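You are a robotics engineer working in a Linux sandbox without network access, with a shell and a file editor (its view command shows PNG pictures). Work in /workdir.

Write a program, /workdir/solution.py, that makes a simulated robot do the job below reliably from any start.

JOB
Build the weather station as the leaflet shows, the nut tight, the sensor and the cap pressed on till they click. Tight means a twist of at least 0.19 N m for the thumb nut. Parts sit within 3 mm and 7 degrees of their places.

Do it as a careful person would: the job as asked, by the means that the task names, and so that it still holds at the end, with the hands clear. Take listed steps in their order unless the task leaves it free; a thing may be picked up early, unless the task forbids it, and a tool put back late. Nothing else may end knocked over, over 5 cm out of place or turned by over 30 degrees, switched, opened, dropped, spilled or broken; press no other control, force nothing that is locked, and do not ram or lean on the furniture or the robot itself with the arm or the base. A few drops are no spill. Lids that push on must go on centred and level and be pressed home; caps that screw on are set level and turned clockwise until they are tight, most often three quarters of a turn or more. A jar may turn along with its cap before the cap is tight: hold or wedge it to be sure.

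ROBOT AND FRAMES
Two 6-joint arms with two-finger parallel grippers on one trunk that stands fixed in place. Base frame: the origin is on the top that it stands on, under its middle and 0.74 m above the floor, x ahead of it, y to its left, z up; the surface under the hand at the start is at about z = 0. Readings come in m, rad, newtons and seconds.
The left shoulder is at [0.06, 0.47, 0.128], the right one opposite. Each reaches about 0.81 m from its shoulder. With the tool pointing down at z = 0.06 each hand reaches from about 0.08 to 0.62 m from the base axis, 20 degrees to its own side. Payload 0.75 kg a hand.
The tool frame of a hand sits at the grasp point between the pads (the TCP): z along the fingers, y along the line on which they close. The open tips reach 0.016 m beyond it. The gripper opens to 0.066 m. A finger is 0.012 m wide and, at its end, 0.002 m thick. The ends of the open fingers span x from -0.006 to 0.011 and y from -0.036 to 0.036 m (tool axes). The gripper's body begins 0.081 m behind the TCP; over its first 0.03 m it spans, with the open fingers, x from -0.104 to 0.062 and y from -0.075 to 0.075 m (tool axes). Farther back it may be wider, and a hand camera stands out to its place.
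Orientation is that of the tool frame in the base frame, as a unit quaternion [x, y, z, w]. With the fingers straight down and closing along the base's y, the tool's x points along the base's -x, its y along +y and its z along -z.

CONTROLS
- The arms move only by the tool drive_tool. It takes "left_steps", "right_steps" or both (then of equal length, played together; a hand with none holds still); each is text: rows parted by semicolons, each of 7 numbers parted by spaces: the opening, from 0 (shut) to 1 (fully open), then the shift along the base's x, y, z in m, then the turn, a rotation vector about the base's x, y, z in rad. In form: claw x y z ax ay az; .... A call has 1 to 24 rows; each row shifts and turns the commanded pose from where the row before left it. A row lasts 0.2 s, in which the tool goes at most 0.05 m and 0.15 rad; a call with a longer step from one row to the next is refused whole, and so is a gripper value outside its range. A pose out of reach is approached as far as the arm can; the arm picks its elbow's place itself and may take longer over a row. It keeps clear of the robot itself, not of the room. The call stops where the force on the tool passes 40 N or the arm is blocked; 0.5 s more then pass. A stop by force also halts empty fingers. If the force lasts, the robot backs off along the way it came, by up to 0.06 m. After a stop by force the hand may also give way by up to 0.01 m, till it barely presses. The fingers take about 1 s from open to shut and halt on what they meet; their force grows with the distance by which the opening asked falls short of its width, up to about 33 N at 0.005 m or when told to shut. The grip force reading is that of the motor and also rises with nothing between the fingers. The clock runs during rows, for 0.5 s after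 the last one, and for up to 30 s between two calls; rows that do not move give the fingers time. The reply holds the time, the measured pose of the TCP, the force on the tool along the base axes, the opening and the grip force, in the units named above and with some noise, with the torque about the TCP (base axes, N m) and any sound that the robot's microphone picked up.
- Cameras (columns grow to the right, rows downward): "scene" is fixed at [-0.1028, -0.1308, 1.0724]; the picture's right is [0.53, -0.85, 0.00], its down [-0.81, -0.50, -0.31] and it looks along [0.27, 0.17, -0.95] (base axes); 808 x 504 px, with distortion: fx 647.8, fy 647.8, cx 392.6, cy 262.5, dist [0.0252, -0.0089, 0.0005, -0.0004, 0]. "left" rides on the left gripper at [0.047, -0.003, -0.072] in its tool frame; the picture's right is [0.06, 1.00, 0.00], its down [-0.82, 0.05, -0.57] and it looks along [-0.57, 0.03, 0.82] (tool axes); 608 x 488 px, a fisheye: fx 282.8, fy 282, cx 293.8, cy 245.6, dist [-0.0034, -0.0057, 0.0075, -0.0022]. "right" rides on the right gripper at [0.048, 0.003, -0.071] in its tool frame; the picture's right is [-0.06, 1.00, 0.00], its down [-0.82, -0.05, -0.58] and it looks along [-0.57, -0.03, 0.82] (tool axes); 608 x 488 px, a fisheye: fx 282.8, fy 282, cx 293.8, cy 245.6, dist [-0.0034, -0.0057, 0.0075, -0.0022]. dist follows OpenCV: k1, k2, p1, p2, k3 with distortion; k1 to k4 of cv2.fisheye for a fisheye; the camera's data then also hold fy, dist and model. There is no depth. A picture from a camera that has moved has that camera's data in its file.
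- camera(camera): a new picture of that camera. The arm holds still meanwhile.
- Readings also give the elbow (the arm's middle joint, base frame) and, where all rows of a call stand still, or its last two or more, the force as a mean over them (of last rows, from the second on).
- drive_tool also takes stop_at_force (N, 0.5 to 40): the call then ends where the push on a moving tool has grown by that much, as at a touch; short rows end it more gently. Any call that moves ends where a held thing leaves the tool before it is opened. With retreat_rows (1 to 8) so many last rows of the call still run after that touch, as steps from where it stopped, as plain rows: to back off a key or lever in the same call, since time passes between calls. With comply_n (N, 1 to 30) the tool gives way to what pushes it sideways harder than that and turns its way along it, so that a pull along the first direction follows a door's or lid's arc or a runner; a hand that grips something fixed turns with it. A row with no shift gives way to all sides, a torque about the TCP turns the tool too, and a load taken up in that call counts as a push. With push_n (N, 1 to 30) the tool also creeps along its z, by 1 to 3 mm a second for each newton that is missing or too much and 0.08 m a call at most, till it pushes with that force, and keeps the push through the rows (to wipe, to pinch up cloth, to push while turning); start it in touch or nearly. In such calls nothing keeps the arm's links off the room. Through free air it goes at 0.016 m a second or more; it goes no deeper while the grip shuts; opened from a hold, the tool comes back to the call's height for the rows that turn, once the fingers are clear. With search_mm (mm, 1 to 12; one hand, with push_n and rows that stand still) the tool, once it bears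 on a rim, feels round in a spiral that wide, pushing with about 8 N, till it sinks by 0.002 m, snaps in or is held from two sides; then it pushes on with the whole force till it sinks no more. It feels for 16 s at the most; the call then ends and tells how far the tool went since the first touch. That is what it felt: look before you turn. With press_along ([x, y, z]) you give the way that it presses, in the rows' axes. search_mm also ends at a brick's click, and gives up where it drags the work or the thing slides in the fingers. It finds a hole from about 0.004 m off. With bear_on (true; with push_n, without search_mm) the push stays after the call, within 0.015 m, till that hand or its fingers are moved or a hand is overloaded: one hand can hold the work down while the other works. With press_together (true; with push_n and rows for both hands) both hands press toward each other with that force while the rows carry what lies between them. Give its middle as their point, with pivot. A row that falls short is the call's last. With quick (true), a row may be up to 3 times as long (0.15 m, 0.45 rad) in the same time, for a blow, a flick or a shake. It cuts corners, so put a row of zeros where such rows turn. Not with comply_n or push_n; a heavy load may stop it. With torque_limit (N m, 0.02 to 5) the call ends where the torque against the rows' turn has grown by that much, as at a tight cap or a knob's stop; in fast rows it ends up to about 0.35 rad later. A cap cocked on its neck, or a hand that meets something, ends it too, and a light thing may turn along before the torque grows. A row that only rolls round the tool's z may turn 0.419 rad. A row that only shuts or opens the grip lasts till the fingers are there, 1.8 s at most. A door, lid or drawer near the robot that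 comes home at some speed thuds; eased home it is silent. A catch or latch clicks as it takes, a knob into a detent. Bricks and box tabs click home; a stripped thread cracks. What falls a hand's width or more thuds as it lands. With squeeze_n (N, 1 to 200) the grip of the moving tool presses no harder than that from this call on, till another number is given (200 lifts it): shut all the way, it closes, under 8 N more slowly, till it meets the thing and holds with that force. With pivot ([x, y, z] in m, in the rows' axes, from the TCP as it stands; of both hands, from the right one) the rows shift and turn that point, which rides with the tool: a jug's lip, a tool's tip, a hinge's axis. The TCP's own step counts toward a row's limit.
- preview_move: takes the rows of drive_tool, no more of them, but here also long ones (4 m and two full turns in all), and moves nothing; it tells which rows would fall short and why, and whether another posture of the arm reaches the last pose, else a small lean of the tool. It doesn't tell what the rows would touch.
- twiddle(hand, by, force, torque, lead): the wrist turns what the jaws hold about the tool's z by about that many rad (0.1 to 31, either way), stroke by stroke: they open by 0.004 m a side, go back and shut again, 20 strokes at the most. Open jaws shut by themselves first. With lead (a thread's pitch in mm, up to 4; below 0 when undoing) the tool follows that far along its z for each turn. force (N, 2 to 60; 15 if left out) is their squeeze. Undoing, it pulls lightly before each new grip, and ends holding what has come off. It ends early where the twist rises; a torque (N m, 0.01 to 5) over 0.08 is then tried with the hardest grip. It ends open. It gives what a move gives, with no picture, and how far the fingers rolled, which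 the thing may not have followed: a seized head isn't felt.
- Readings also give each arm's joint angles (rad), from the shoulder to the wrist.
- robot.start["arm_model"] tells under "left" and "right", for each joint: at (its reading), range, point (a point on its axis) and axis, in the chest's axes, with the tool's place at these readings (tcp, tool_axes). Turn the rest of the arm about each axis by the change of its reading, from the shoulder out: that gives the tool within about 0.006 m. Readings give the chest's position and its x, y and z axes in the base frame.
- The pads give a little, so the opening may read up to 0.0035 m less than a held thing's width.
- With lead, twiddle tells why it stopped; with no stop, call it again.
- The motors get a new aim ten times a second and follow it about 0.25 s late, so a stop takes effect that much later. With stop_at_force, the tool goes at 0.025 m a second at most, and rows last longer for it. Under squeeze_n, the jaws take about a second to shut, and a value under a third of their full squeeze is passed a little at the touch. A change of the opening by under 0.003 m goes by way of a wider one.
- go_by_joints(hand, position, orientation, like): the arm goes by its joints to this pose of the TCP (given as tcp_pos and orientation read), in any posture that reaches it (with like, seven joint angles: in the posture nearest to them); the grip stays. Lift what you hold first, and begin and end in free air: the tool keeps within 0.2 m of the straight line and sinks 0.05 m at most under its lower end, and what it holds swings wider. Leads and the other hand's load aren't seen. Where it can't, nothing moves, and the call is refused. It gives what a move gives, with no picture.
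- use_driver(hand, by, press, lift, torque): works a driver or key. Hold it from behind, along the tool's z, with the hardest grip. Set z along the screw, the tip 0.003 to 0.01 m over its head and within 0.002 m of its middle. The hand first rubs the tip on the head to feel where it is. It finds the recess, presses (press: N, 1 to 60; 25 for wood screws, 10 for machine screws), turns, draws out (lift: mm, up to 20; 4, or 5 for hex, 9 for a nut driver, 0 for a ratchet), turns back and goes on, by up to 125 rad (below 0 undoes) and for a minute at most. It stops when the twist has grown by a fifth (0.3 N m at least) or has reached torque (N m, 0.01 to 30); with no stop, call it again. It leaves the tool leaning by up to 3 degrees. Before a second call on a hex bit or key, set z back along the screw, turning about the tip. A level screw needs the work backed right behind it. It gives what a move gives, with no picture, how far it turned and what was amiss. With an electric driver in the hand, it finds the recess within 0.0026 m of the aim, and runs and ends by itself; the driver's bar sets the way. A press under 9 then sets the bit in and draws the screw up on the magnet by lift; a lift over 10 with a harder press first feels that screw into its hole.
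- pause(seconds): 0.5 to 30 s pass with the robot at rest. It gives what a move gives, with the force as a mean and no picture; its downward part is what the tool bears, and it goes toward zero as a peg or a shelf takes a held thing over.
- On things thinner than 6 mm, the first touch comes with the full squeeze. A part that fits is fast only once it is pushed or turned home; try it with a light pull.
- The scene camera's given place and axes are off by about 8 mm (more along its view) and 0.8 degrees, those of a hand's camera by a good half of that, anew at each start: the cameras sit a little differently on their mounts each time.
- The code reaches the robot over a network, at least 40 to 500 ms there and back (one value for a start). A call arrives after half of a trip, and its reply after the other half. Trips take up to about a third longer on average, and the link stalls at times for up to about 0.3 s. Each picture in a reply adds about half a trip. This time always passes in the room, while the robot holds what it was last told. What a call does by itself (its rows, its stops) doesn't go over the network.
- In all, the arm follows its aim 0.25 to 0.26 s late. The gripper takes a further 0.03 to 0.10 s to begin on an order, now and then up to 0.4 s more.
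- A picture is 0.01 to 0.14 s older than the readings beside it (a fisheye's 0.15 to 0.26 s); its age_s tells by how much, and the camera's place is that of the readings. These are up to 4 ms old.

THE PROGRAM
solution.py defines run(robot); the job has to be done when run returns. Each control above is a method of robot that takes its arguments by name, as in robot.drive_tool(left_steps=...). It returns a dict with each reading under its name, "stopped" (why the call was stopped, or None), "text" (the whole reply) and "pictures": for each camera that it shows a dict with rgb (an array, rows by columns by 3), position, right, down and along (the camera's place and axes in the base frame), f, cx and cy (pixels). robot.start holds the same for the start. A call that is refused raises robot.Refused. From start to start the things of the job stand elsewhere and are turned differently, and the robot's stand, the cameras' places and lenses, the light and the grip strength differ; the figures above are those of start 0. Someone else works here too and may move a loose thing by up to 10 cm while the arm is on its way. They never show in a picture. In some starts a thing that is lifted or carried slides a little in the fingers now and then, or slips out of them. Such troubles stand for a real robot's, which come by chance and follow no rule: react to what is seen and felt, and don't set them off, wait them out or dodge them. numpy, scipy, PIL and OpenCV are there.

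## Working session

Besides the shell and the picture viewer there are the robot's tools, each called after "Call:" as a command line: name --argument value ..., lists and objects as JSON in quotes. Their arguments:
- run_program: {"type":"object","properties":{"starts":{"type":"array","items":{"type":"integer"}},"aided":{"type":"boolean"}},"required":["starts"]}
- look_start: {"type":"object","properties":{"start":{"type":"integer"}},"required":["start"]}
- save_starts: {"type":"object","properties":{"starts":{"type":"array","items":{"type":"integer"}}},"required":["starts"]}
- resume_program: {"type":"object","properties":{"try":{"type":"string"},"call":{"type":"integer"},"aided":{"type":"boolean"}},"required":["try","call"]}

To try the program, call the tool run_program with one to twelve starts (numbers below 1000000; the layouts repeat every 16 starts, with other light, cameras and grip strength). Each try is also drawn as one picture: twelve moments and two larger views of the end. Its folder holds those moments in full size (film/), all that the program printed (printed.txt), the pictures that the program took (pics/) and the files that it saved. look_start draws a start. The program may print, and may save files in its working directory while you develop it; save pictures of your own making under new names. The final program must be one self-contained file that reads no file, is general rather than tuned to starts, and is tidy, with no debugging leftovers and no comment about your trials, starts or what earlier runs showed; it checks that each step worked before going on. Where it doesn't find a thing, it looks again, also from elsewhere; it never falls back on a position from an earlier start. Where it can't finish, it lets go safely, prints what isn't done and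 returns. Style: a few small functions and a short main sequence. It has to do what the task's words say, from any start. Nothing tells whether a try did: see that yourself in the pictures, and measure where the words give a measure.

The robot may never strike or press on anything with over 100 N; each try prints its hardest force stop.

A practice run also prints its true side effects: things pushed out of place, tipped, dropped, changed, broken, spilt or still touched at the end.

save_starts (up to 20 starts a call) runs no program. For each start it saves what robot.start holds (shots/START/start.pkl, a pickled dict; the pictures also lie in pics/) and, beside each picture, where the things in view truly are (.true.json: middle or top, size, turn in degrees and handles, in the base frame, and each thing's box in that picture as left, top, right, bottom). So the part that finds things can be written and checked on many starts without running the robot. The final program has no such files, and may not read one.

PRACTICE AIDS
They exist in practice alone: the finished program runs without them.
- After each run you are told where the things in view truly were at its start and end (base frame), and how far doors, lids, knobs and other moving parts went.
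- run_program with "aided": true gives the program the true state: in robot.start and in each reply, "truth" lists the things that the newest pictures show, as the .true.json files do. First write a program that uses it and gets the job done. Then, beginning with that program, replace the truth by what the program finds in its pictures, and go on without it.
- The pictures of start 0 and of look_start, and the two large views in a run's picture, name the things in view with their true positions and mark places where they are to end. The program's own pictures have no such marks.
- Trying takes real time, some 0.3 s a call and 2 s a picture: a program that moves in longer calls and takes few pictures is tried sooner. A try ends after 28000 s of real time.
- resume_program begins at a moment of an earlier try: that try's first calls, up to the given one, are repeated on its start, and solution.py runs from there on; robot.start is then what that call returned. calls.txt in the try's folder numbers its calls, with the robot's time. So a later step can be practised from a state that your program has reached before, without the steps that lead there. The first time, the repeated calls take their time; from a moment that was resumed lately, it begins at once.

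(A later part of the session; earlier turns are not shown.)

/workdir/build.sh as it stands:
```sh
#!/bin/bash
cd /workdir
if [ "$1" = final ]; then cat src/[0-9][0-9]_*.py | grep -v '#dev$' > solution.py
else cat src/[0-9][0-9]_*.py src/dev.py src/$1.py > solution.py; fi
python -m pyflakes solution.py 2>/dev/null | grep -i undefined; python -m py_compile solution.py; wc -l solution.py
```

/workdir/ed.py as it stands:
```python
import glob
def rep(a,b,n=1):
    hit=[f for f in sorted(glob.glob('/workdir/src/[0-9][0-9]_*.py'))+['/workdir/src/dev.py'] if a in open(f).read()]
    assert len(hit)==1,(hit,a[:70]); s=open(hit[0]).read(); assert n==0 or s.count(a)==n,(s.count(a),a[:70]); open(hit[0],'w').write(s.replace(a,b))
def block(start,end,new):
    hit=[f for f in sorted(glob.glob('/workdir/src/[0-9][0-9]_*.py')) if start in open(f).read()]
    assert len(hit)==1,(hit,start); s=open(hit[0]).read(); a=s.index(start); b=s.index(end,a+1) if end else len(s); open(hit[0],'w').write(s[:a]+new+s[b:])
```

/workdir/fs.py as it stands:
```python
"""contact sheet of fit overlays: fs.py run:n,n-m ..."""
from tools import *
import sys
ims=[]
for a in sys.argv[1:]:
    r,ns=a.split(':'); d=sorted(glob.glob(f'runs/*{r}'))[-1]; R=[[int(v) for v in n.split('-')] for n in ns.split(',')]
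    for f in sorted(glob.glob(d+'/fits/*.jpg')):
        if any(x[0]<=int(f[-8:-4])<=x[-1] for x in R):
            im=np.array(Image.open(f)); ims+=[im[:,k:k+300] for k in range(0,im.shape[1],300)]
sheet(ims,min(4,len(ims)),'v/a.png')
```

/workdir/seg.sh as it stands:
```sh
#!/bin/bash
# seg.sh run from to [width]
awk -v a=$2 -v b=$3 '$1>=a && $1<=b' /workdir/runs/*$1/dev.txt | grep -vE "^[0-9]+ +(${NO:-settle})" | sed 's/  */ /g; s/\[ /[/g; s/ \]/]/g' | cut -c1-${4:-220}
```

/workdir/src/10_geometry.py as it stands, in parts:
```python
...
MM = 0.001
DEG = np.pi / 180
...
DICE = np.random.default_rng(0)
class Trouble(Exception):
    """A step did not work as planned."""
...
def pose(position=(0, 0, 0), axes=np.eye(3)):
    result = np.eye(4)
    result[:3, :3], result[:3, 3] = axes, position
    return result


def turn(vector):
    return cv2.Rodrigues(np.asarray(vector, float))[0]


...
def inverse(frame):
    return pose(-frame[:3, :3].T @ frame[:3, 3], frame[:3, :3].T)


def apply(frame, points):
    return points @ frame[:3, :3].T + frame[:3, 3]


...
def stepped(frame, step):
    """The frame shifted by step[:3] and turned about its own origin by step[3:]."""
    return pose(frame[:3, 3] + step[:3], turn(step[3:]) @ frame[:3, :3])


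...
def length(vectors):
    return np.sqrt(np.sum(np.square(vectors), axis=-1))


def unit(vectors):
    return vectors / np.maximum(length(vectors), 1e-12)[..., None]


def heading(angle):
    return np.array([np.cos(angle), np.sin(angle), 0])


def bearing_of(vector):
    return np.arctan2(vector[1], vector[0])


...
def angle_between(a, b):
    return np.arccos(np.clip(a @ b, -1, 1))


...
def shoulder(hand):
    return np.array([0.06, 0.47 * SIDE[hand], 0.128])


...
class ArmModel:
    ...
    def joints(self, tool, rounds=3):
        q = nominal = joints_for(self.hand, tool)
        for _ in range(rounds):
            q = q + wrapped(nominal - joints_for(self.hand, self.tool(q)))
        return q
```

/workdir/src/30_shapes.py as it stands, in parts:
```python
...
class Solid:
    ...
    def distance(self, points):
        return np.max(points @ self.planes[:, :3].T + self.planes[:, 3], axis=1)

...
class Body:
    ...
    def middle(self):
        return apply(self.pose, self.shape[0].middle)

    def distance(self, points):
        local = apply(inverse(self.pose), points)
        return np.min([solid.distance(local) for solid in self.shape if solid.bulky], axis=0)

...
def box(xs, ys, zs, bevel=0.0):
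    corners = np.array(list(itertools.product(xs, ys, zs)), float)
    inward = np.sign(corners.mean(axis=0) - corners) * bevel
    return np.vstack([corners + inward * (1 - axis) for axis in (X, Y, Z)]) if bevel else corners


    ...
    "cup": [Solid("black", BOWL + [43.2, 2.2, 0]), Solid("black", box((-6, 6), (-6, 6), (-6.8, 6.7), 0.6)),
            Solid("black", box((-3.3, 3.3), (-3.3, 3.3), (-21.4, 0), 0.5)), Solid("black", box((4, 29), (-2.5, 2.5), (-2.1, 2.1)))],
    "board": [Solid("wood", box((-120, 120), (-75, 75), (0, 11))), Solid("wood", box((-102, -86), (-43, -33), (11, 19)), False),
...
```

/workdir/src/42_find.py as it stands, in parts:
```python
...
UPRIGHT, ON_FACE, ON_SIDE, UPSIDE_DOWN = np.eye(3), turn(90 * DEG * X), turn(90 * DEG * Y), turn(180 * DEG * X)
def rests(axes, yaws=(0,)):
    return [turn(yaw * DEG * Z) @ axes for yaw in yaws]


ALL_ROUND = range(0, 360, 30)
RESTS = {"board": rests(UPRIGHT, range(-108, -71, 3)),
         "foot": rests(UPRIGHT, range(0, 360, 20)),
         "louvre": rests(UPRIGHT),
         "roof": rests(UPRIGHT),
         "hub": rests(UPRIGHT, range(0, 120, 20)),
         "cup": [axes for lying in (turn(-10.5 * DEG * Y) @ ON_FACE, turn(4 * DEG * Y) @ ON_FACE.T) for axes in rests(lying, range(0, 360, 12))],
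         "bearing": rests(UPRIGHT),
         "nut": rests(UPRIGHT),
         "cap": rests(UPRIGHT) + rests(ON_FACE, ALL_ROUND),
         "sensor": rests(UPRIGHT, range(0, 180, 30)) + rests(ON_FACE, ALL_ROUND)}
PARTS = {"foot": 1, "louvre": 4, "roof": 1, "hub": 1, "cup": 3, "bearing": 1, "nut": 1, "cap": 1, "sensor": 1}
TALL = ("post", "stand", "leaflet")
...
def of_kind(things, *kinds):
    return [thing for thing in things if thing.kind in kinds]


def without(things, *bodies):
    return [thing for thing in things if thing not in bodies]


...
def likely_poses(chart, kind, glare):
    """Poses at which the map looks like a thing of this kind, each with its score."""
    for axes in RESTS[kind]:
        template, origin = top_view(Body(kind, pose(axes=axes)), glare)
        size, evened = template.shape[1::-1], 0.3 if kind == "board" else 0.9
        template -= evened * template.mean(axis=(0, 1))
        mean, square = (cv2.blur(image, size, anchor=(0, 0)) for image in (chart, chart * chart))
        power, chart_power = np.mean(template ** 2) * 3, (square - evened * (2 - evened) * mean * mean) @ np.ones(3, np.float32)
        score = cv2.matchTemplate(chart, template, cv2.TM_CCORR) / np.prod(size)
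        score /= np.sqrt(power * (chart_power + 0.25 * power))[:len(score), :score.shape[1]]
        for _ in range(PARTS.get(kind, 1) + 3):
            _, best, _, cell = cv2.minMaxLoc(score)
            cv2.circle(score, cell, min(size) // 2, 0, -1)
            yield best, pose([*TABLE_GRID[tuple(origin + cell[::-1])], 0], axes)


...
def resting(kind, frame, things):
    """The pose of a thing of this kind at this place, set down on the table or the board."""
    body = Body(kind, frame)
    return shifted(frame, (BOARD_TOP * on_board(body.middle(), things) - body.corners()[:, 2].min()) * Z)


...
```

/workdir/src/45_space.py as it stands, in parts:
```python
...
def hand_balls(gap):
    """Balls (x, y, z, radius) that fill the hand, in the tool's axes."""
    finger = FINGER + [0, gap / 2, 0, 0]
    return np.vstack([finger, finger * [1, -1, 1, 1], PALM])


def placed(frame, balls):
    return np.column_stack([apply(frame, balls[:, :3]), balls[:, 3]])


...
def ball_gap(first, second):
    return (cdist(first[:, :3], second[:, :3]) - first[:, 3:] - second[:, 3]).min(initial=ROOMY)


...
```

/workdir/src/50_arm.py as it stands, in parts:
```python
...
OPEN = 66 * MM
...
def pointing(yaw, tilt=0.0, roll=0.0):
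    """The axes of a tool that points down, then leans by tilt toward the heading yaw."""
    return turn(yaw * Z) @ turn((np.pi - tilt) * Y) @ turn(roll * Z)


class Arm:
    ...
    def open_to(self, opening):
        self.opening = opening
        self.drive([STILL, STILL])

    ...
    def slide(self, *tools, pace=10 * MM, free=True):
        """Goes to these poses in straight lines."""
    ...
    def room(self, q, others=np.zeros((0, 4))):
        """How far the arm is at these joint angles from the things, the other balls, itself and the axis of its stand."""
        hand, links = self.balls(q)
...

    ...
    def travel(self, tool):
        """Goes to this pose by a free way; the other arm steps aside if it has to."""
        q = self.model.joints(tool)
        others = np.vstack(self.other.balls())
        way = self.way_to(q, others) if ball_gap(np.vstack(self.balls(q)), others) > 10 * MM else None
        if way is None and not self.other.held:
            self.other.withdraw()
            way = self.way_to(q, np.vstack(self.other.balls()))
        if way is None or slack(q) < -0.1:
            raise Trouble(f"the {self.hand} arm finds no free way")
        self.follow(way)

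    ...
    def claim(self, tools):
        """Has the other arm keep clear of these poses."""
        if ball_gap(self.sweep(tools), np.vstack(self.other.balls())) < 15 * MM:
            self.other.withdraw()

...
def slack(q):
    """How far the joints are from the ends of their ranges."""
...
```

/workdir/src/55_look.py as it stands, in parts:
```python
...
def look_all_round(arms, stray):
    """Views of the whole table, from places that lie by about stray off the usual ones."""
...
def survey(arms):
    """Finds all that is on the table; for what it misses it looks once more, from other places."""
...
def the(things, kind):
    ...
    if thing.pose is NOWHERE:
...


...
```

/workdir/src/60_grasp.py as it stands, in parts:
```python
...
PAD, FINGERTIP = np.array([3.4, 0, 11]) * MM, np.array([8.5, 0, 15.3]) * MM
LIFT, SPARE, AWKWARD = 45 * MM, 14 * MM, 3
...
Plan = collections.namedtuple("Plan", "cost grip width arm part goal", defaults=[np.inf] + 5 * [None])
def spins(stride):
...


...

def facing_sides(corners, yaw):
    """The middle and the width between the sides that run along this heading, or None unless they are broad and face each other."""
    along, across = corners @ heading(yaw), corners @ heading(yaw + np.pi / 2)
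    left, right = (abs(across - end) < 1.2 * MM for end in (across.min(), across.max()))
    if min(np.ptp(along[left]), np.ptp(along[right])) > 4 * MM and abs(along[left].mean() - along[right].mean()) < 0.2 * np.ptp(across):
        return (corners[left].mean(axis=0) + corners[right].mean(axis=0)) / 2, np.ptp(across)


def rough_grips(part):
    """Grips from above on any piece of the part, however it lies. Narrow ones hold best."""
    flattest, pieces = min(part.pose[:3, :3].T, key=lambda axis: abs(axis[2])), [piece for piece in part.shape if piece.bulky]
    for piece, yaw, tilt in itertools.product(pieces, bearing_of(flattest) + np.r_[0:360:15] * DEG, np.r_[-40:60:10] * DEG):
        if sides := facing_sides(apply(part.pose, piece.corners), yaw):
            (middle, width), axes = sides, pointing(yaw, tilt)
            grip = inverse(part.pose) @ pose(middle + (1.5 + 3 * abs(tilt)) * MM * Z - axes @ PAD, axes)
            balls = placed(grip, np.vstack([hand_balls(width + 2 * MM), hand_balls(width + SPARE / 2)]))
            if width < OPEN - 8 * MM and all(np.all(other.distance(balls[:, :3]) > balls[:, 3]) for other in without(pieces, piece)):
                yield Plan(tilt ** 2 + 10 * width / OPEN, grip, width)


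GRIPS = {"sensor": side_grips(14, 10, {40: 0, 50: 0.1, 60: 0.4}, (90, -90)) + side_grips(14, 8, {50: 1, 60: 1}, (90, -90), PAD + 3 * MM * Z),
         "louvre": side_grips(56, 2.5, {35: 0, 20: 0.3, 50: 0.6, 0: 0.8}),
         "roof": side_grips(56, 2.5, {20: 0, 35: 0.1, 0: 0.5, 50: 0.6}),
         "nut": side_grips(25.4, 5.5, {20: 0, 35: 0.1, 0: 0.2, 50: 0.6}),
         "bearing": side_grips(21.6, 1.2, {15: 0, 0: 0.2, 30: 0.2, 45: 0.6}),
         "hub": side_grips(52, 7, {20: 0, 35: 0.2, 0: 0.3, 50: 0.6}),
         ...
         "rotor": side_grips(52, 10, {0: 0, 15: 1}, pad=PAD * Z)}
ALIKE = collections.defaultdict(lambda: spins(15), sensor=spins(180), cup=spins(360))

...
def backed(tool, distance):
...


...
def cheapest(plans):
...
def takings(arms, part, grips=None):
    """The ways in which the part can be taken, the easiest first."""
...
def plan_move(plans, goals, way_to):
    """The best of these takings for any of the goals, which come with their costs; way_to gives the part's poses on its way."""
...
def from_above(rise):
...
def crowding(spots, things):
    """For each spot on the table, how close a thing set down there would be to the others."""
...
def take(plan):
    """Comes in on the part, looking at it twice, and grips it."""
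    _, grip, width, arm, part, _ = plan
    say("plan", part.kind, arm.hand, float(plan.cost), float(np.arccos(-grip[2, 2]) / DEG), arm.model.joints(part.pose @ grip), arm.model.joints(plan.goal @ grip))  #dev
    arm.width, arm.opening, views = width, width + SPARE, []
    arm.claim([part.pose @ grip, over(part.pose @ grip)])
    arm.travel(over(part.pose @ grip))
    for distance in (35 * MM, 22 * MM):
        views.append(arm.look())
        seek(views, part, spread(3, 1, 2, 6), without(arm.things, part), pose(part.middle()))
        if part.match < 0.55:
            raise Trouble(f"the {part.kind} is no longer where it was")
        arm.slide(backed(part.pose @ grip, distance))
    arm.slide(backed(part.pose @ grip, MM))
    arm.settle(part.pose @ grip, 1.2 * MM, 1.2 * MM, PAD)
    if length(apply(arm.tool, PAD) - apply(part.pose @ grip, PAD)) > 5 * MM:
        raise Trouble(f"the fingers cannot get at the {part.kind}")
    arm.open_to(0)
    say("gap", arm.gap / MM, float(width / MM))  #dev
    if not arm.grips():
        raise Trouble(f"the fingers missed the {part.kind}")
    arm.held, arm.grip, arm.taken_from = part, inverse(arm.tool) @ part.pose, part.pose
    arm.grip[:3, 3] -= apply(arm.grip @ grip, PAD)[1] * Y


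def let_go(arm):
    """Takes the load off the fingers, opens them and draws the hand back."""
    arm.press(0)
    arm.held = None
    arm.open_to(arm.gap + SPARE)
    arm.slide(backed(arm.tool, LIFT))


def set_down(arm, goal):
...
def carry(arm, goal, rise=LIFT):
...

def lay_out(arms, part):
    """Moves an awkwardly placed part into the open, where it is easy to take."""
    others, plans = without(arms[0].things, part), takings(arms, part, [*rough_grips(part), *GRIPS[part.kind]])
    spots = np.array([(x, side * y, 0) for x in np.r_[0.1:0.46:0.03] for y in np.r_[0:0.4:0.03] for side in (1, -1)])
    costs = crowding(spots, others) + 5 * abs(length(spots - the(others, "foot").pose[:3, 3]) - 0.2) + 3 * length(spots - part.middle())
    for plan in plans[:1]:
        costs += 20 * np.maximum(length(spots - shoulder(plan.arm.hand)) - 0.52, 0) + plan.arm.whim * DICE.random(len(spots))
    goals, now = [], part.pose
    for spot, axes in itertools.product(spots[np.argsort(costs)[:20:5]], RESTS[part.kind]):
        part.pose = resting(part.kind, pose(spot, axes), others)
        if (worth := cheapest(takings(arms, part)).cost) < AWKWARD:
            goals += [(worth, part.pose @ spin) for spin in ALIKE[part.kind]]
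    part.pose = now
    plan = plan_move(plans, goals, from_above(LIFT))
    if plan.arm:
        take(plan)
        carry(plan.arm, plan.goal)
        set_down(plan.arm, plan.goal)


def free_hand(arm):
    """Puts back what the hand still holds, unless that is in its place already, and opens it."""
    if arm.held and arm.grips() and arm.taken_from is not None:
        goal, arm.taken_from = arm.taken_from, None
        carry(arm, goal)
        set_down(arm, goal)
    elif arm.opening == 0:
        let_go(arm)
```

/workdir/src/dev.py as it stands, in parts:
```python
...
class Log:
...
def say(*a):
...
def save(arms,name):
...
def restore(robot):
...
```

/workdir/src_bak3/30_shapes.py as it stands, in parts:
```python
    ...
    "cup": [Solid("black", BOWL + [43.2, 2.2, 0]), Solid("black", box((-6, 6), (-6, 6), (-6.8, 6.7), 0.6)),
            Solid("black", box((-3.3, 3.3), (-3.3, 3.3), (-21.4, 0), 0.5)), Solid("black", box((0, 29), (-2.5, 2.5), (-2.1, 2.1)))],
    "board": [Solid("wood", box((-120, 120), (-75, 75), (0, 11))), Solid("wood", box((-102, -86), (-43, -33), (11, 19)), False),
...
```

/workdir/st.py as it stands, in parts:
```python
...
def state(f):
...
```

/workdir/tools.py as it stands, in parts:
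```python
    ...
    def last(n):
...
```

```bash
cd /workdir && export OMP_NUM_THREADS=1 && python - <<'E'
from ed import *
rep('box((4, 29), (-2.5, 2.5), (-2.1, 2.1))','box((0, 29), (-2.5, 2.5), (-2.1, 2.1))')
block('def facing_sides(','GRIPS = {','''def rough_grips(part):
    """Grips from above on the part's main piece, however it lies, wherever two broad sides face each other."""
    corners, flattest = apply(part.pose, part.shape[0].corners), min(part.pose[:3, :3].T, key=lambda axis: abs(axis[2]))
    for yaw, tilt in itertools.product(bearing_of(flattest) + np.r_[0:360:15] * DEG, np.r_[-40:60:10] * DEG):
        axes = pointing(yaw, tilt)
        across = corners @ axes[:, 1]
        sides = [corners[abs(across - end) < 1.2 * MM] for end in (across.min(), across.max())]
        (left, right), width = (side.mean(axis=0) for side in sides), np.ptp(across)
        grip = inverse(part.pose) @ pose((left + right) / 2 + (1.5 + 3 * abs(tilt)) * MM * Z - axes @ PAD, axes)
        balls, skew = placed(grip, hand_balls(width + SPARE / 2)), angle_between(unit(right - left), axes[:, 1])
        clear = all(np.all(solid.distance(balls[:, :3]) > balls[:, 3]) for solid in part.shape[1:] if solid.bulky)
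        if clear and skew < 0.3 and width < OPEN - 8 * MM and min(np.ptp(side @ heading(yaw)) for side in sides) > 4 * MM:
            yield Plan(tilt ** 2 + 40 * skew ** 2, grip, width)


''')
rep('''            raise Trouble(f"the {part.kind} is no longer where it was")
''','''            raise Trouble(f"the {part.kind} is no longer where it was")
        if arm.other.held:
            arm.other.grip = inverse(arm.other.tool) @ part.pose
''')
rep('''        raise Trouble(f"the fingers cannot get at''','''        arm.slide(backed(arm.tool, LIFT))
        raise Trouble(f"the fingers cannot get at''')
rep('''np.vstack(self.other.balls())) < 15 * MM:''','''np.vstack(self.other.balls())) < 15 * MM and not self.other.held:''')
rep('''if ball_gap(np.vstack(self.balls(q)), others) > 10 * MM else None''','''if self.other.held or ball_gap(np.vstack(self.balls(q)), others) > 10 * MM else None''')
block('def lay_out(arms, part):','def free_hand(arm):','''def plan_hand_over(plans, goals):
    """The plans of two hands that pass a part between them in the air, on its way to one of the goals."""
    best = Plan(), Plan()
    for plan, meeting in itertools.product(plans[:40:4], MEETINGS):
        first, part, now = plan_move([plan], [(0, meeting)], from_above(0)), plan.part, plan.part.pose
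        if first.cost < best[0].cost + best[1].cost - 0.3:
            hand, part.pose = placed(plan.grip, hand_balls(plan.width + SPARE / 2)), meeting
            grips = [way for way in GRIPS[part.kind] if ball_gap(hand, placed(way.grip, hand_balls(way.width))) > 0.3 * plan.width]
            second = plan_move(takings([plan.arm.other], part, grips), goals, from_above(LIFT)) if grips else Plan()
            best, part.pose = min(best, (first, second), key=lambda pair: pair[0].cost + pair[1].cost), now
    return best


def hand_over(first, second):
    take(first)
    carry(first.arm, first.goal, 0)
    take(second)
    second.arm.taken_from = second.goal
    let_go(first.arm)


def open_places(arms, part, arm):
    """Poses in the open, in this arm's reach, at which the part rests well and is easy to take, with their costs."""
    others, goals, now = without(arm.things, part), [], part.pose
    spots = np.array([(x, side * y, 0) for x in np.r_[0.1:0.46:0.03] for y in np.r_[0:0.4:0.03] for side in (1, -1)])
    costs = (crowding(spots, others) + 5 * abs(length(spots - the(others, "foot").pose[:3, 3]) - 0.2) + 3 * length(spots - part.middle())
             + 20 * np.maximum(length(spots - shoulder(arm.hand)) - 0.52, 0) + arm.whim * DICE.random(len(spots)))
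    for spot, axes in itertools.product(spots[np.argsort(costs)[:20:5]], RESTS[part.kind]):
        part.pose = resting(part.kind, pose(spot, axes), others)
        if (worth := cheapest(takings(arms, part)).cost) < AWKWARD:
            goals += [(worth + 300 * part.middle()[2], part.pose @ spin) for spin in ALIKE[part.kind]]
    part.pose = now
    return goals


def lay_out(arms, part):
    """Moves an awkwardly placed part into the open. One that lies upside down goes from hand to hand on the way."""
    plans = takings(arms, part, [*rough_grips(part), *GRIPS[part.kind]])
    if not plans:
        raise Trouble(f"no hand can get at the {part.kind}")
    plan = plan_move(plans, open_places(arms, part, plans[0].arm), from_above(LIFT))
    if plan.arm:
        take(plan)
    elif not takings(arms, part):
        first, plan = plan_hand_over(plans, open_places(arms, part, plans[0].arm.other))
        if plan.arm:
            hand_over(first, plan)
    if plan.arm:
        carry(plan.arm, plan.goal)
        set_down(plan.arm, plan.goal)


''')
rep('''ALIKE = collections''','''MEETINGS = [pose([0.25, 0, 0.3], axes) @ spin for axes in (ON_FACE, ON_FACE.T) for spin in spins(30)]
ALIKE = collections''')
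block('ALL_ROUND = range','PARTS = {','''ALL_ROUND = range(0, 360, 30)
# How things should lie, and how else they may.
RESTS = {"board": rests(UPRIGHT, range(-108, -71, 3)),
         "foot": rests(UPRIGHT, range(0, 360, 20)),
         "hub": rests(UPRIGHT, range(0, 120, 20)),
         "cup": rests(turn(-10.5 * DEG * Y) @ ON_FACE, range(0, 360, 12)),
         "sensor": rests(UPRIGHT, range(0, 180, 30)) + rests(ON_FACE, ALL_ROUND),
         **dict.fromkeys(("louvre", "roof", "bearing", "nut", "cap"), rests(UPRIGHT))}
FALLEN = {"cup": rests(turn(4 * DEG * Y) @ ON_FACE.T, range(0, 360, 12)),
          "cap": rests(ON_FACE, ALL_ROUND)}
''')
rep('    for axes in RESTS[kind]:\n','    for axes in RESTS[kind] + FALLEN.get(kind, []):\n')
E
./build.sh f; cat > t51.py <<'E'
from st import *
import time
for r,s in [('033_start49','1'),('033_start63','1'),('033_start57','1')]:
  for k in ('nut','louvre','roof','hub'):
    arms=state(f'runs/{r}/state_{s}.pkl'); th=arms[0].things; p=of_kind(th,k)[0]; p.pose=resting(k,pose(p.pose[:3,3],UPSIDE_DOWN),th); t=time.time()
    plans=takings(arms,p,list(rough_grips(p))); P=plan_move(plans,open_places(arms,p,plans[0].arm),from_above(LIFT)); t1=time.time()
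    a,b=plan_hand_over(plans,open_places(arms,p,plans[0].arm.other))
    print(r,k,len(plans),P.cost,'%.1fs %.1fs'%(t1-t,time.time()-t1),round(a.cost,2),round(b.cost,2),*([a.arm.hand,a.arm.model.joints(a.goal@a.grip),b.arm.model.joints(a.goal@b.grip),(b.goal[:3,3]/MM).round()] if b.arm else []))
E
python t51.py
```

```text
1868 solution.py
033_start49 nut 229 inf 3.5s 4.8s 0.31 2.78 right [0.88 0.03 1.93 1.87 0.84 2.41] [-0.93 -0.1   1.89 -1.29  0.6  -1.79] [100. 210.   0.]
033_start49 louvre 202 inf 3.5s 6.9s 0.0 2.15 left [-0.94 -0.03  2.05 -2.14  0.72 -2.02] [ 0.98 -0.06  1.67  0.72  0.73  2.25] [ 100. -240.    0.]
033_start49 roof 201 inf 3.4s 16.8s 0.0 2.45 left [-0.92 -0.02  2.04 -2.11  0.73  0.58] [ 0.86 -0.03  1.83  1.4   0.8   2.07] [ 100. -240.    0.]
033_start49 hub 66 inf 8.9s 11.1s 0.0 3.15 right [ 0.94 -0.01  2.02  2.13  0.69 -0.67] [-0.92 -0.11  1.89 -1.29  0.6  -1.79] [220. 360.   0.]
033_start63 nut 9 inf 1.1s 1.3s 1.88 2.78 right [ 0.78  0.37  1.5   1.55  1.48 -0.31] [-0.92 -0.09  1.87 -1.32  0.64 -1.66] [190. 240.   0.]
033_start63 louvre 272 inf 4.3s 6.8s 0.0 2.15 left [-0.91 -0.01  2.02 -2.14  0.77  0.7 ] [ 0.94 -0.01  1.63  0.82  0.91  2.3 ] [ 430. -390.    0.]
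033_start63 roof 32 inf 1.2s 4.5s 0.12 2.47 left [-0.82  0.2   1.94 -2.18  1.25  0.02] [0.85 0.   1.84 1.42 0.92 2.21] [ 430. -390.    0.]
033_start63 hub 51 inf 7.3s 9.1s 0.03 3.15 right [ 0.89  0.06  1.94  1.87  0.92 -0.56] [-0.91 -0.1   1.88 -1.32  0.64 -1.66] [190. 240.   0.]
033_start57 nut 164 inf 3.0s 8.9s 0.31 2.78 right [0.88 0.04 1.94 1.85 0.93 2.38] [-0.93 -0.1   1.89 -1.35  0.61 -1.65] [430. 390.   0.]
033_start57 louvre 199 inf 3.5s 6.9s 0.0 2.15 left [-0.92 -0.01  2.03 -2.18  0.75  0.73] [0.91 0.   1.62 0.86 0.97 2.29] [ 430. -240.    0.]
033_start57 roof 214 inf 3.8s 6.2s 0.0 2.45 left [-0.92 -0.01  2.03 -2.18  0.75  0.73] [ 0.86 -0.03  1.84  1.38  0.88  2.05] [ 430. -240.    0.]
033_start57 hub 192 inf 16.6s 10.4s 0.0 3.15 right [ 0.94 -0.    2.02  2.11  0.77 -0.71] [-0.92 -0.1   1.89 -1.35  0.61 -1.64] [430. 390.   0.]
```

```bash
cd /workdir && cat build.sh; cat > src/e13.py <<'E'
def flip(arms,part):
    k=part.kind; h={'nut':9.25,'louvre':4.25,'roof':4.2,'hub':10.5,'bearing':3.5}[k]; G,R=GRIPS[k],RESTS[k]
    GRIPS[k]=[g._replace(grip=pose(2*h*MM*Z,UPSIDE_DOWN)@g.grip) for g in G]; RESTS[k]=[r@UPSIDE_DOWN for r in R[:1]]
    try: lay_out(arms,part)
    finally: GRIPS[k],RESTS[k]=G,R
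def drop(arms,part,rng):
    plans=takings(arms,part,[*rough_grips(part),*GRIPS[part.kind]]); plan=plan_move(plans,open_places(arms,part,plans[0].arm),from_above(.14))
    if not plan.arm: return say('NO PLAN',part.kind)
    take(plan); a=plan.arm; h=rng.uniform(.05,.14); carry(a,plan.goal,h)
    for _ in range(50):
        t=stepped(a.tool,np.r_[0,0,0,rng.normal(0,.6,3)]); q=a.model.joints(t)
        if slack(q)>.1 and a.room(q)>.02 and abs(q-a.q).max()<1.2: a.travel(t); break
    say('DROP',part.kind,float(h),part.pose[:3,3]/MM,part.pose[2,:3]); a.held=None; a.open_to(OPEN); part.pose=plan.goal
def run(robot):
    arms,k=restore(robot); th=arms[0].things; seed=int(robot.start['pictures']['scene']['rgb'].sum()); rng=np.random.default_rng(seed)
    try:
        survey(arms); save(arms,0); mode=MODE
        for kind in ('nut','roof','hub','bearing','louvre','cap','sensor','cup'):
            for n,part in enumerate(of_kind(th,kind)[:2]):
                try:
                    if mode=='flip' and n==0 and kind in('nut','roof','hub','bearing','louvre'): flip(arms,part)
                    elif mode=='drop': drop(arms,part,rng)
                except Trouble as t:
                    say('TROUBLE',kind,t,[f.name for f in traceback.extract_tb(t.__traceback__)])
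                    for a in sorted(arms,key=lambda a:bool(a.held)): free_hand(a)
        save(arms,'messed'); look_all_round(arms,.02); say('TRUTH',json.dumps(Log.me.last.get('truth'))); save(arms,'t0')
    except Exception: say(traceback.format_exc()); print(traceback.format_exc()[-600:])
MODE='flip'
E
./build.sh e13
```

```text
#!/bin/bash
cd /workdir
if [ "$1" = final ]; then cat src/[0-9][0-9]_*.py | grep -v '#dev$' > solution.py
else cat src/[0-9][0-9]_*.py src/dev.py src/$1.py > solution.py; fi
python -m pyflakes solution.py 2>/dev/null | grep -i undefined; python -m py_compile solution.py; wc -l solution.py
1882 solution.py
```

Call:
run_program --starts '[48,51]'

```text
start 48: the program ran to its end; ended at 730 s after 289 calls; force stops 0; side effects: none; picture: runs/034_start48/film.png
truly, at the start (base frame, m): mast foot middle [0.326, -0.005, 0.086], turned -7.0 degrees; louvre dish middle [0.151, 0.053, 0.008], turned -88.0 degrees; louvre dish middle [0.347, 0.098, 0.008], turned -177.0 degrees; louvre dish middle [0.126, 0.343, 0.008], turned 65.0 degrees; louvre dish middle [0.154, 0.197, 0.008], turned -105.0 degrees; roof dish middle [0.386, 0.27, 0.008], turned 175.0 degrees; ball bearing middle [0.257, -0.2, 0.021], turned -90.0 degrees; rotor hub middle [0.351, -0.411, 0.011], turned -23.0 degrees; wind cup middle [0.415, -0.176, 0.008], turned 55.0 degrees; wind cup middle [0.454, -0.296, 0.008], turned -35.0 degrees; wind cup middle [0.213, -0.2, 0.011], turned 141.0 degrees; humidity sensor middle [0.416, -0.385, 0.01], turned -9.0 degrees; thumb nut middle [0.188, -0.107, 0.007], turned -167.0 degrees; mast cap middle [0.37, 0.207, 0.012], turned 0.0 degrees; parts board middle [0.295, -0.245, 0.014], turned -90.0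 degrees; leaflet middle [0.567, -0.024, 0.133], turned -92.0 degrees
truly, at the end (base frame, m): mast foot middle [0.326, -0.005, 0.086], turned -7.0 degrees; louvre dish middle [0.151, 0.053, 0.008], turned -88.0 degrees; louvre dish middle [0.347, 0.098, 0.008], turned -177.0 degrees; louvre dish middle [0.126, 0.343, 0.008], turned 65.0 degrees; louvre dish middle [0.104, -0.266, 0.008], turned 90.0 degrees; roof dish middle [0.102, -0.115, 0.008], turned -172.0 degrees; ball bearing middle [0.433, 0.333, 0.004], turned 60.0 degrees; rotor hub middle [0.282, 0.272, 0.011], turned 28.0 degrees; wind cup middle [0.415, -0.176, 0.008], turned 55.0 degrees; wind cup middle [0.454, -0.296, 0.008], turned -35.0 degrees; wind cup middle [0.212, -0.2, 0.011], turned 140.0 degrees; humidity sensor middle [0.416, -0.385, 0.01], turned -9.0 degrees; thumb nut middle [0.312, 0.395, 0.007], turned 109.0 degrees; mast cap middle [0.37, 0.207, 0.012], turned 0.0 degrees; parts board middle [0.295, -0.245, 0.014], turned -90.0 degrees; leaflet middle [0.567, -0.024, 0.133], turned -92.0 degrees

start 51: the program ran to its end; ended at 715 s after 282 calls; force stops 0; side effects: none; picture: runs/034_start51/film.png
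truly, at the start (base frame, m): mast foot middle [0.127, -0.011, 0.086], turned 92.0 degrees; louvre dish middle [0.263, 0.012, 0.008], turned -95.0 degrees; louvre dish middle [-0.003, 0.167, 0.008], turned -122.0 degrees; louvre dish middle [0.069, 0.285, 0.008], turned 107.0 degrees; louvre dish middle [0.171, 0.247, 0.008], turned 75.0 degrees; roof dish middle [0.278, 0.332, 0.008], turned -17.0 degrees; ball bearing middle [0.107, -0.2, 0.021], turned -90.0 degrees; rotor hub middle [0.151, -0.27, 0.022], turned -169.0 degrees; wind cup middle [-0.084, -0.245, 0.008], turned -152.0 degrees; wind cup middle [0.309, -0.292, 0.008], turned -83.0 degrees; wind cup middle [0.275, -0.212, 0.008], turned 17.0 degrees; humidity sensor middle [0.232, 0.065, 0.01], turned -35.0 degrees; thumb nut middle [0.238, -0.104, 0.007], turned 120.0 degrees; mast cap middle [0.301, -0.408, 0.012], turned 121.0 degrees; leaflet middle [0.432, 0.043, 0.133], turned -96.0 degrees; parts board middle [0.145, -0.245, 0.014], turned -90.0 degrees
truly, at the end (base frame, m):
```

```bash
cd /workdir; ./seg.sh 034_start48 64 230 170 | grep -v stock | head -50; grep -h "TROUBLE\|TEXT\|Error" runs/034_start51/dev.txt | cut -c1-200; python fs.py 034_start48:$(grep "seek take" runs/034_start48/dev.txt | awk 'NR%4==0{printf "%s,",$1}' | sed 's/,$//'); sed -i "s/^MODE=.*/MODE='drop'/" src/e13.py; ./build.sh e13
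```

```text
65 SAVE 0 t=153 cpu=40
65 plan nut right 0.00 0.70 [1.24 0.29 1.91 0.01 0.93 -1.14] [0.9 -0.03 2.06 2.09 0.79 -0.41]
67 seek take nut 0.86/193 d[-0.5 -0.1 -0.4 0.5 0.2 -0.4]
69 seek take nut 0.93/451 d[0.3 -0.3 0.6 -0.7 -0.3 0.4]
73 gap 24.60 25.44
75 plan nut left 2.62 145.00 [-1.06 -0.01 1.61 -0.54 0.74 -2.39] [0.05 0.18 2.27 -0.47 1.1 2.45]
77 seek take nut 0.99/82 d[-0.9 1.1 0.5 1. 0.2 0.4]
79 seek take nut 0.94/206 d[0.2 0.6 0.7 0.3 0.1 -0.4]
82 gap 25.00 25.40
93 plan roof left 1.40 38.60 [-0.33 0.57 1.63 -0.43 1.43 2.43] [-1.4 -0.08 2.11 2.34 0.62 2.28]
95 seek take roof 1.00/345 d[0.1 0.4 -0.3 1.2 -1. 0.6]
97 seek take roof 0.99/733 d[0.1 -0. -0.1 -0. -0. 0.3]
101 gap 54.40 56.01
104 plan roof right 2.37 160.00 [0.88 0.02 1.79 1.38 0.84 2.08] [1.62 0.13 2.19 -0.48 0.72 1.45]
106 seek take roof 0.93/230 d[0.7 -0. 0.4 0.3 0. -0.4]
108 seek take roof 0.94/592 d[0.2 -0.6 -0.2 0.2 -0.1 -0.]
111 gap 54.40 56.00
122 plan hub right 0.00 0.25 [0.19 0.06 2.25 0.02 0.83 0.33] [0.91 -0.04 2.07 2.1 0.77 0.11]
124 seek take hub 1.00/502 d[-0. -0. 0.5 -0. -0.2 -0.1]
126 seek take hub 0.99/1145 d[-0. -0.1 0.1 -0.1 0.1 0.]
130 gap 50.60 52.01
132 plan hub left 3.16 160.00 [-0.97 -0.03 1.81 -1.21 0.65 -1.98] [-0.96 0.18 2.13 0.39 1.05 -2.48]
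138 seek take hub 0.99/272 d[-0.3 1.2 -0.4 1. 0.3 0.]
140 seek take hub 0.99/619 d[0.1 0.1 0.3 0. 0.8 0.]
144 gap 51.20 52.00
154 plan bearing right 0.01 1.84 [0.95 0.12 2.12 0.01 0.89 -2.2] [0.93 -0.04 2.04 2.07 0.72 -0.12]
157 seek take bearing 0.83/224 d[0. -0.1 0.3 0.3 1.2 -0.1]
159 seek take bearing 0.87/513 d[0. -0.2 0.3 0.3 1.4 -0.1]
164 gap 20.80 21.73
167 plan bearing left 2.12 165.00 [-1.02 0.05 2.14 -2.48 0.97 2.34] [-0.52 0.28 1.97 0.42 0.82 -1.56]
170 seek take bearing 0.82/175 d[0.6 0.8 0.1 -0.8 -0.1 4.9]
172 seek take bearing 0.86/302 d[-0.2 0.1 -0.7 -1. -0.1 2.7]
176 gap 20.50 21.60
187 plan louvre left 0.68 19.28 [-1.08 -0.03 2.44 -0.46 0.59 1.4] [-0.85 0.05 1.83 -1.49 0.98 -2.44]
190 seek take louvre 0.95/655 d[0.6 0.2 0.8 0.8 0.1 -0.7]
192 seek take louvre 0.95/1426 d[0.1 0.1 -0.3 0. 0. -0.2]
199 gap 54.40 56.03
202 plan louvre right 2.66 145.00 [1.02 -0.02 1.61 0.64 0.78 2.33] [0.83 -0.03 2.52 0.63 1.05 -2.48]
204 seek take louvre 0.96/338 d[-0. -0.8 -0. 0.3 0. 0.2]
206 seek take louvre 0.97/798 d[-0.4 -0.2 -0.1 -0. 0.2 0.]
210 gap 54.40 56.00
222 SAVE messed t=599 cpu=354
1882 solution.py
```

View /workdir/v/a.png

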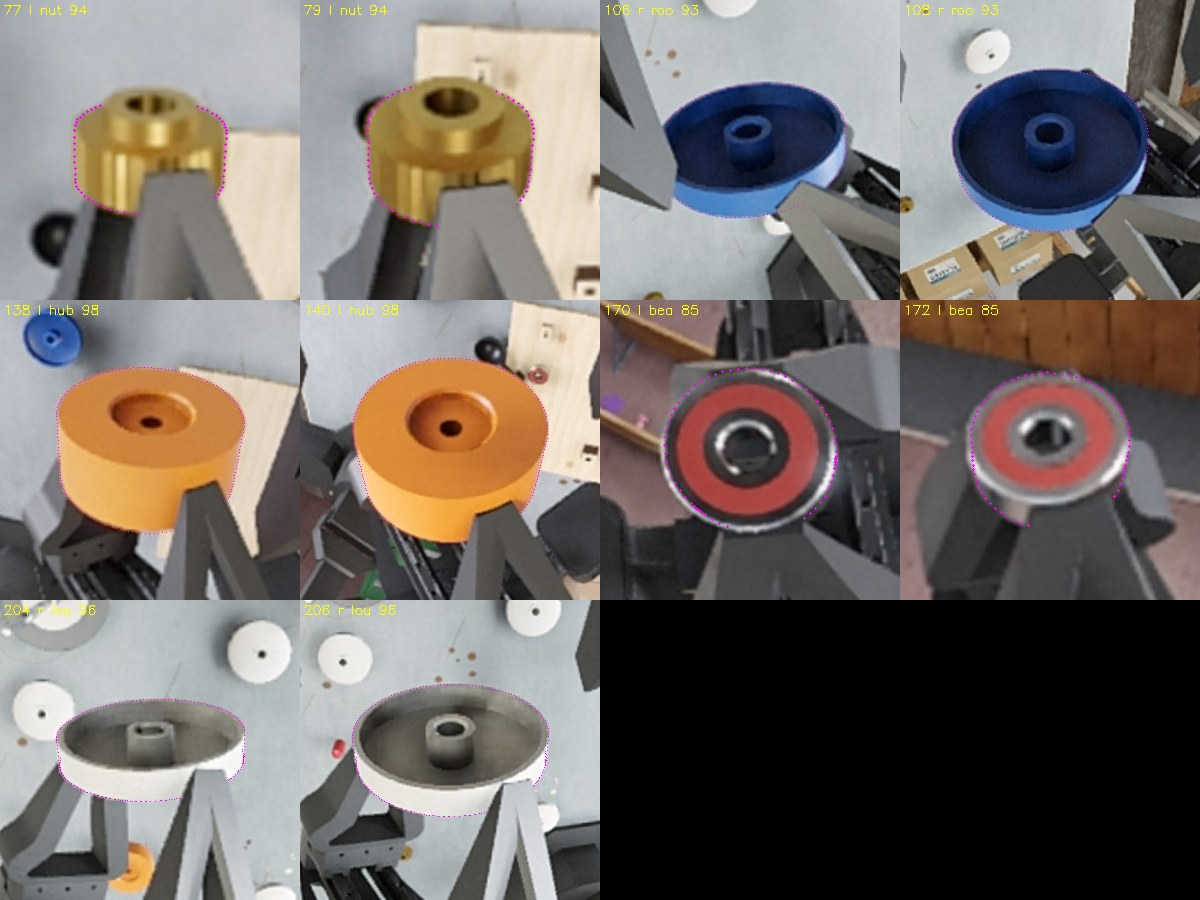

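Call:
run_program --starts '[53,54,49,60]' --aided true

```text
start 53: the program ran to its end; ended at 645 s after 270 calls; force stops 0; side effects: ws hub on the floor; picture: runs/035_start53/film.png
truly, at the start (base frame, m): mast foot middle [0.256, 0.125, 0.086], turned -85.0 degrees; louvre dish middle [0.27, 0.306, 0.008], turned 115.0 degrees; louvre dish middle [0.406, 0.034, 0.008], turned 94.0 degrees; louvre dish middle [0.35, 0.465, 0.008], turned 24.0 degrees; louvre dish middle [0.393, 0.269, 0.008], turned -9.0 degrees; roof dish middle [0.233, 0.441, 0.008], turned -125.0 degrees; ball bearing middle [0.257, -0.1, 0.021], turned -90.0 degrees; rotor hub middle [0.397, -0.246, 0.011], turned -68.0 degrees; wind cup middle [0.408, -0.078, 0.008], turned -144.0 degrees; wind cup middle [0.088, 0.099, 0.008], turned 107.0 degrees; wind cup middle [0.414, -0.373, 0.008], turned 4.0 degrees; humidity sensor middle [0.35, 0.017, 0.01], turned 79.0 degrees; thumb nut middle [0.343, 0.089, 0.007], turned 119.0 degrees; mast cap middle [0.075, -0.151, 0.012], turned -20.0 degrees; parts board middle [0.295, -0.145, 0.014], turned -90.0 degrees; leaflet middle [0.572, 0.13, 0.133], turned -85.0 degrees
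truly, at the end (base frame, m): mast foot middle [0.256, 0.125, 0.086], turned -85.0 degrees; louvre dish middle [0.313, 0.461, 0.009], turned 159.0 degrees; louvre dish middle [0.406, 0.034, 0.008], turned 94.0 degrees; louvre dish middle [0.363, 0.476, 0.008], turned 15.0 degrees; louvre dish middle [0.475, 0.397, 0.008], turned 17.0 degrees; roof dish middle [0.345, 0.232, 0.008], turned -80.0 degrees; ball bearing middle [-0.062, -0.165, 0.004], turned 42.0 degrees; wind cup middle [0.41, -0.198, 0.008], turned -20.0 degrees; wind cup middle [0.053, 0.116, 0.008], turned 62.0 degrees; wind cup middle [0.411, -0.39, 0.008], turned -18.0 degrees; humidity sensor middle [0.135, -0.035, 0.01], turned -68.0 degrees; thumb nut middle [0.433, -0.368, 0.013], turned 83.0 degrees; mast cap middle [0.173, -0.165, 0.007], turned 110.0 degrees; parts board middle [0.295, -0.145, 0.014], turned -90.0 degrees; leaflet middle [0.572, 0.13, 0.133], turned -85.0 degrees

start 54: the program ran to its end; ended at 532 s after 243 calls; force stops 0; side effects: none; picture: runs/035_start54/film.png
truly, at the start (base frame, m): mast foot middle [0.24, 0.069, 0.086], turned -102.0 degrees; louvre dish middle [0.228, 0.299, 0.008], turned 156.0 degrees; louvre dish middle [0.281, 0.195, 0.008], turned 110.0 degrees; louvre dish middle [0.268, 0.418, 0.008], turned -119.0 degrees; louvre dish middle [0.427, 0.29, 0.008], turned 87.0 degrees; roof dish middle [0.125, 0.288, 0.008], turned -151.0 degrees; ball bearing middle [0.266, -0.085, 0.021], turned -87.0 degrees; rotor hub middle [0.224, -0.153, 0.019], turned 179.0 degrees; wind cup middle [0.416, -0.059, 0.008], turned 118.0 degrees; wind cup middle [0.236, -0.355, 0.008], turned 65.0 degrees; wind cup middle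 [0.374, -0.372, 0.008], turned -35.0 degrees; humidity sensor middle [0.296, -0.227, 0.021], turned -63.0 degrees; thumb nut middle [0.166, -0.103, 0.007], turned 49.0 degrees; mast cap middle [0.364, 0.044, 0.012], turned 17.0 degrees; parts board middle [0.307, -0.128, 0.014], turned -87.0 degrees; leaflet middle [0.574, 0.0, 0.133], turned -91.0 degrees
truly, at the end (base frame, m): mast foot middle [0.24, 0.069, 0.086], turned -102.0 degrees; louvre dish middle [0.159, 0.322, 0.008], turned 27.0 degrees; louvre dish middle [0.281, 0.195, 0.008], turned 110.0 degrees; louvre dish middle [0.318, 0.408, 0.008], turned -105.0 degrees; louvre dish middle [0.427, 0.29, 0.008], turned 87.0 degrees; roof dish middle [0.023, 0.216, 0.008], turned -34.0 degrees; rotor hub middle [0.197, -0.365, 0.011], turned 165.0 degrees; wind cup middle [0.416, -0.059, 0.008], turned 118.0 degrees; wind cup middle [0.241, -0.358, 0.008], turned 81.0 degrees; wind cup middle [0.394, -0.255, 0.008], turned 23.0 degrees; humidity sensor middle [0.119, 0.061, 0.007], turned -114.0 degrees; thumb nut middle [0.116, -0.14, 0.013], turned 113.0 degrees; mast cap middle [0.39, 0.084, 0.007], turned -13.0 degrees; parts board middle [0.307, -0.128, 0.014], turned -87.0 degrees; leaflet middle [0.574, 0.0, 0.133], turned -91.0 degrees

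start 49: the program ran to its end; ended at 561 s after 256 calls; force stops 0; side effects: none; picture: runs/035_start49/film.png
truly, at the start (base frame, m): mast foot middle [0.308, 0.021, 0.086], turned -87.0 degrees; louvre dish middle [0.07, 0.132, 0.008], turned -28.0 degrees; louvre dish middle [0.329, 0.132, 0.008], turned 164.0 degrees; louvre dish middle [0.364, 0.256, 0.008], turned -5.0 degrees; louvre dish middle [0.183, 0.271, 0.008], turned 106.0 degrees; roof dish middle [0.338, 0.394, 0.008], turned 155.0 degrees; ball bearing middle [0.264, -0.151, 0.021], turned -90.0 degrees; rotor hub middle [0.207, -0.259, 0.017], turned -142.0 degrees; wind cup middle [0.481, -0.195, 0.008], turned 58.0 degrees; wind cup middle [0.192, 0.035, 0.008], turned 29.0 degrees; wind cup middle [0.12, -0.097, 0.008], turned 102.0 degrees; humidity sensor middle [0.395, -0.05, 0.01], turned 14.0 degrees; thumb nut middle [0.173, -0.085, 0.007], turned 1.0 degrees; mast cap middle [0.226, 0.169, 0.012], turned -102.0 degrees; parts board middle [0.302, -0.196, 0.014], turned -90.0 degrees; leaflet middle [0.546, 0.119, 0.133], turned -85.0 degrees
truly, at the end (base frame, m): mast foot middle [0.308, 0.021, 0.086], turned -87.0 degrees; louvre dish middle [0.07, 0.132, 0.008], turned -28.0 degrees; louvre dish middle [0.407, 0.356, 0.008], turned -108.0 degrees; louvre dish middle [0.321, 0.256, 0.008], turned 51.0 degrees; louvre dish middle [0.183, 0.271, 0.008], turned 106.0 degrees; roof dish middle [0.283, 0.381, 0.008], turned 140.0 degrees; ball bearing middle [0.367, -0.51, 0.004], turned -20.0 degrees; rotor hub middle [0.266, -0.389, 0.026], turned 92.0 degrees; wind cup middle [0.481, -0.195, 0.008], turned 58.0 degrees; wind cup middle [0.192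, 0.063, 0.008], turned -12.0 degrees; wind cup middle [0.11, -0.116, 0.008], turned 33.0 degrees; humidity sensor middle [0.393, -0.322, 0.005], turned 41.0 degrees; thumb nut middle [0.182, -0.391, 0.007], turned 99.0 degrees; mast cap middle [0.158, 0.091, 0.007], turned -32.0 degrees; parts board middle [0.302, -0.197, 0.014], turned -90.0 degrees; leaflet middle [0.546, 0.119, 0.133], turned -85.0 degrees

start 60: the program ran to its end; ended at 578 s after 256 calls; force stops 0; side effects: none; picture: runs/035_start60/film.png
truly, at the start (base frame, m): mast foot middle [0.273, 0.107, 0.086], turned -84.0 degrees; louvre dish middle [0.391, 0.063, 0.008], turned 27.0 degrees; louvre dish middle [0.315, 0.277, 0.008], turned 19.0 degrees; louvre dish middle [0.132, 0.157, 0.008], turned 71.0 degrees; louvre dish middle [0.272, 0.415, 0.008], turned -162.0 degrees; roof dish middle [0.367, 0.393, 0.008], turned -116.0 degrees; ball bearing middle [0.208, -0.079, 0.021], turned -95.0 degrees; rotor hub middle [0.152, -0.23, 0.019], turned -146.0 degrees; wind cup middle [0.468, -0.18, 0.008], turned -46.0 degrees; wind cup middle [0.169, -0.354, 0.008], turned -97.0 degrees; wind cup middle [0.533, -0.076, 0.008], turned 66.0 degrees; humidity sensor middle [0.311, -0.156, 0.021], turned 111.0 degrees; thumb nut middle [0.429, -0.078, 0.007], turned 2.0 degrees; mast cap middle [0.393, -0.019, 0.012], turned -141.0 degrees; parts board middle [0.241, -0.127, 0.014], turned -95.0 degrees; leaflet middle [0.55, 0.19, 0.133], turned -92.0 degrees
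truly, at the end (base frame, m): mast foot middle [0.273, 0.107, 0.086], turned -84.0 degrees; louvre dish middle [0.391, 0.063, 0.008], turned 27.0 degrees; louvre dish middle [0.331, 0.265, 0.008], turned -15.0 degrees; louvre dish middle [0.132, 0.157, 0.008], turned 71.0 degrees; louvre dish middle [0.311, 0.421, 0.008], turned 174.0 degrees; roof dish middle [0.225, 0.3, 0.008], turned -108.0 degrees; ball bearing middle [0.083, -0.087, 0.004], turned 138.0 degrees; rotor hub middle [0.317, -0.375, 0.026], turned -174.0 degrees; wind cup middle [0.401, -0.055, 0.009], turned -44.0 degrees; wind cup middle [0.18, -0.299, 0.008], turned 10.0 degrees; wind cup middle [0.533, -0.076, 0.008], turned 66.0 degrees; humidity sensor middle [0.503, -0.222, 0.005], turned 88.0 degrees; thumb nut middle [0.347, -0.285, 0.007], turned 153.0 degrees; mast cap middle [0.041, -0.255, 0.007], turned 140.0 degrees; parts board middle [0.241, -0.126, 0.014], turned -95.0 degrees; leaflet middle [0.55, 0.19, 0.133], turned -92.0 degrees
```

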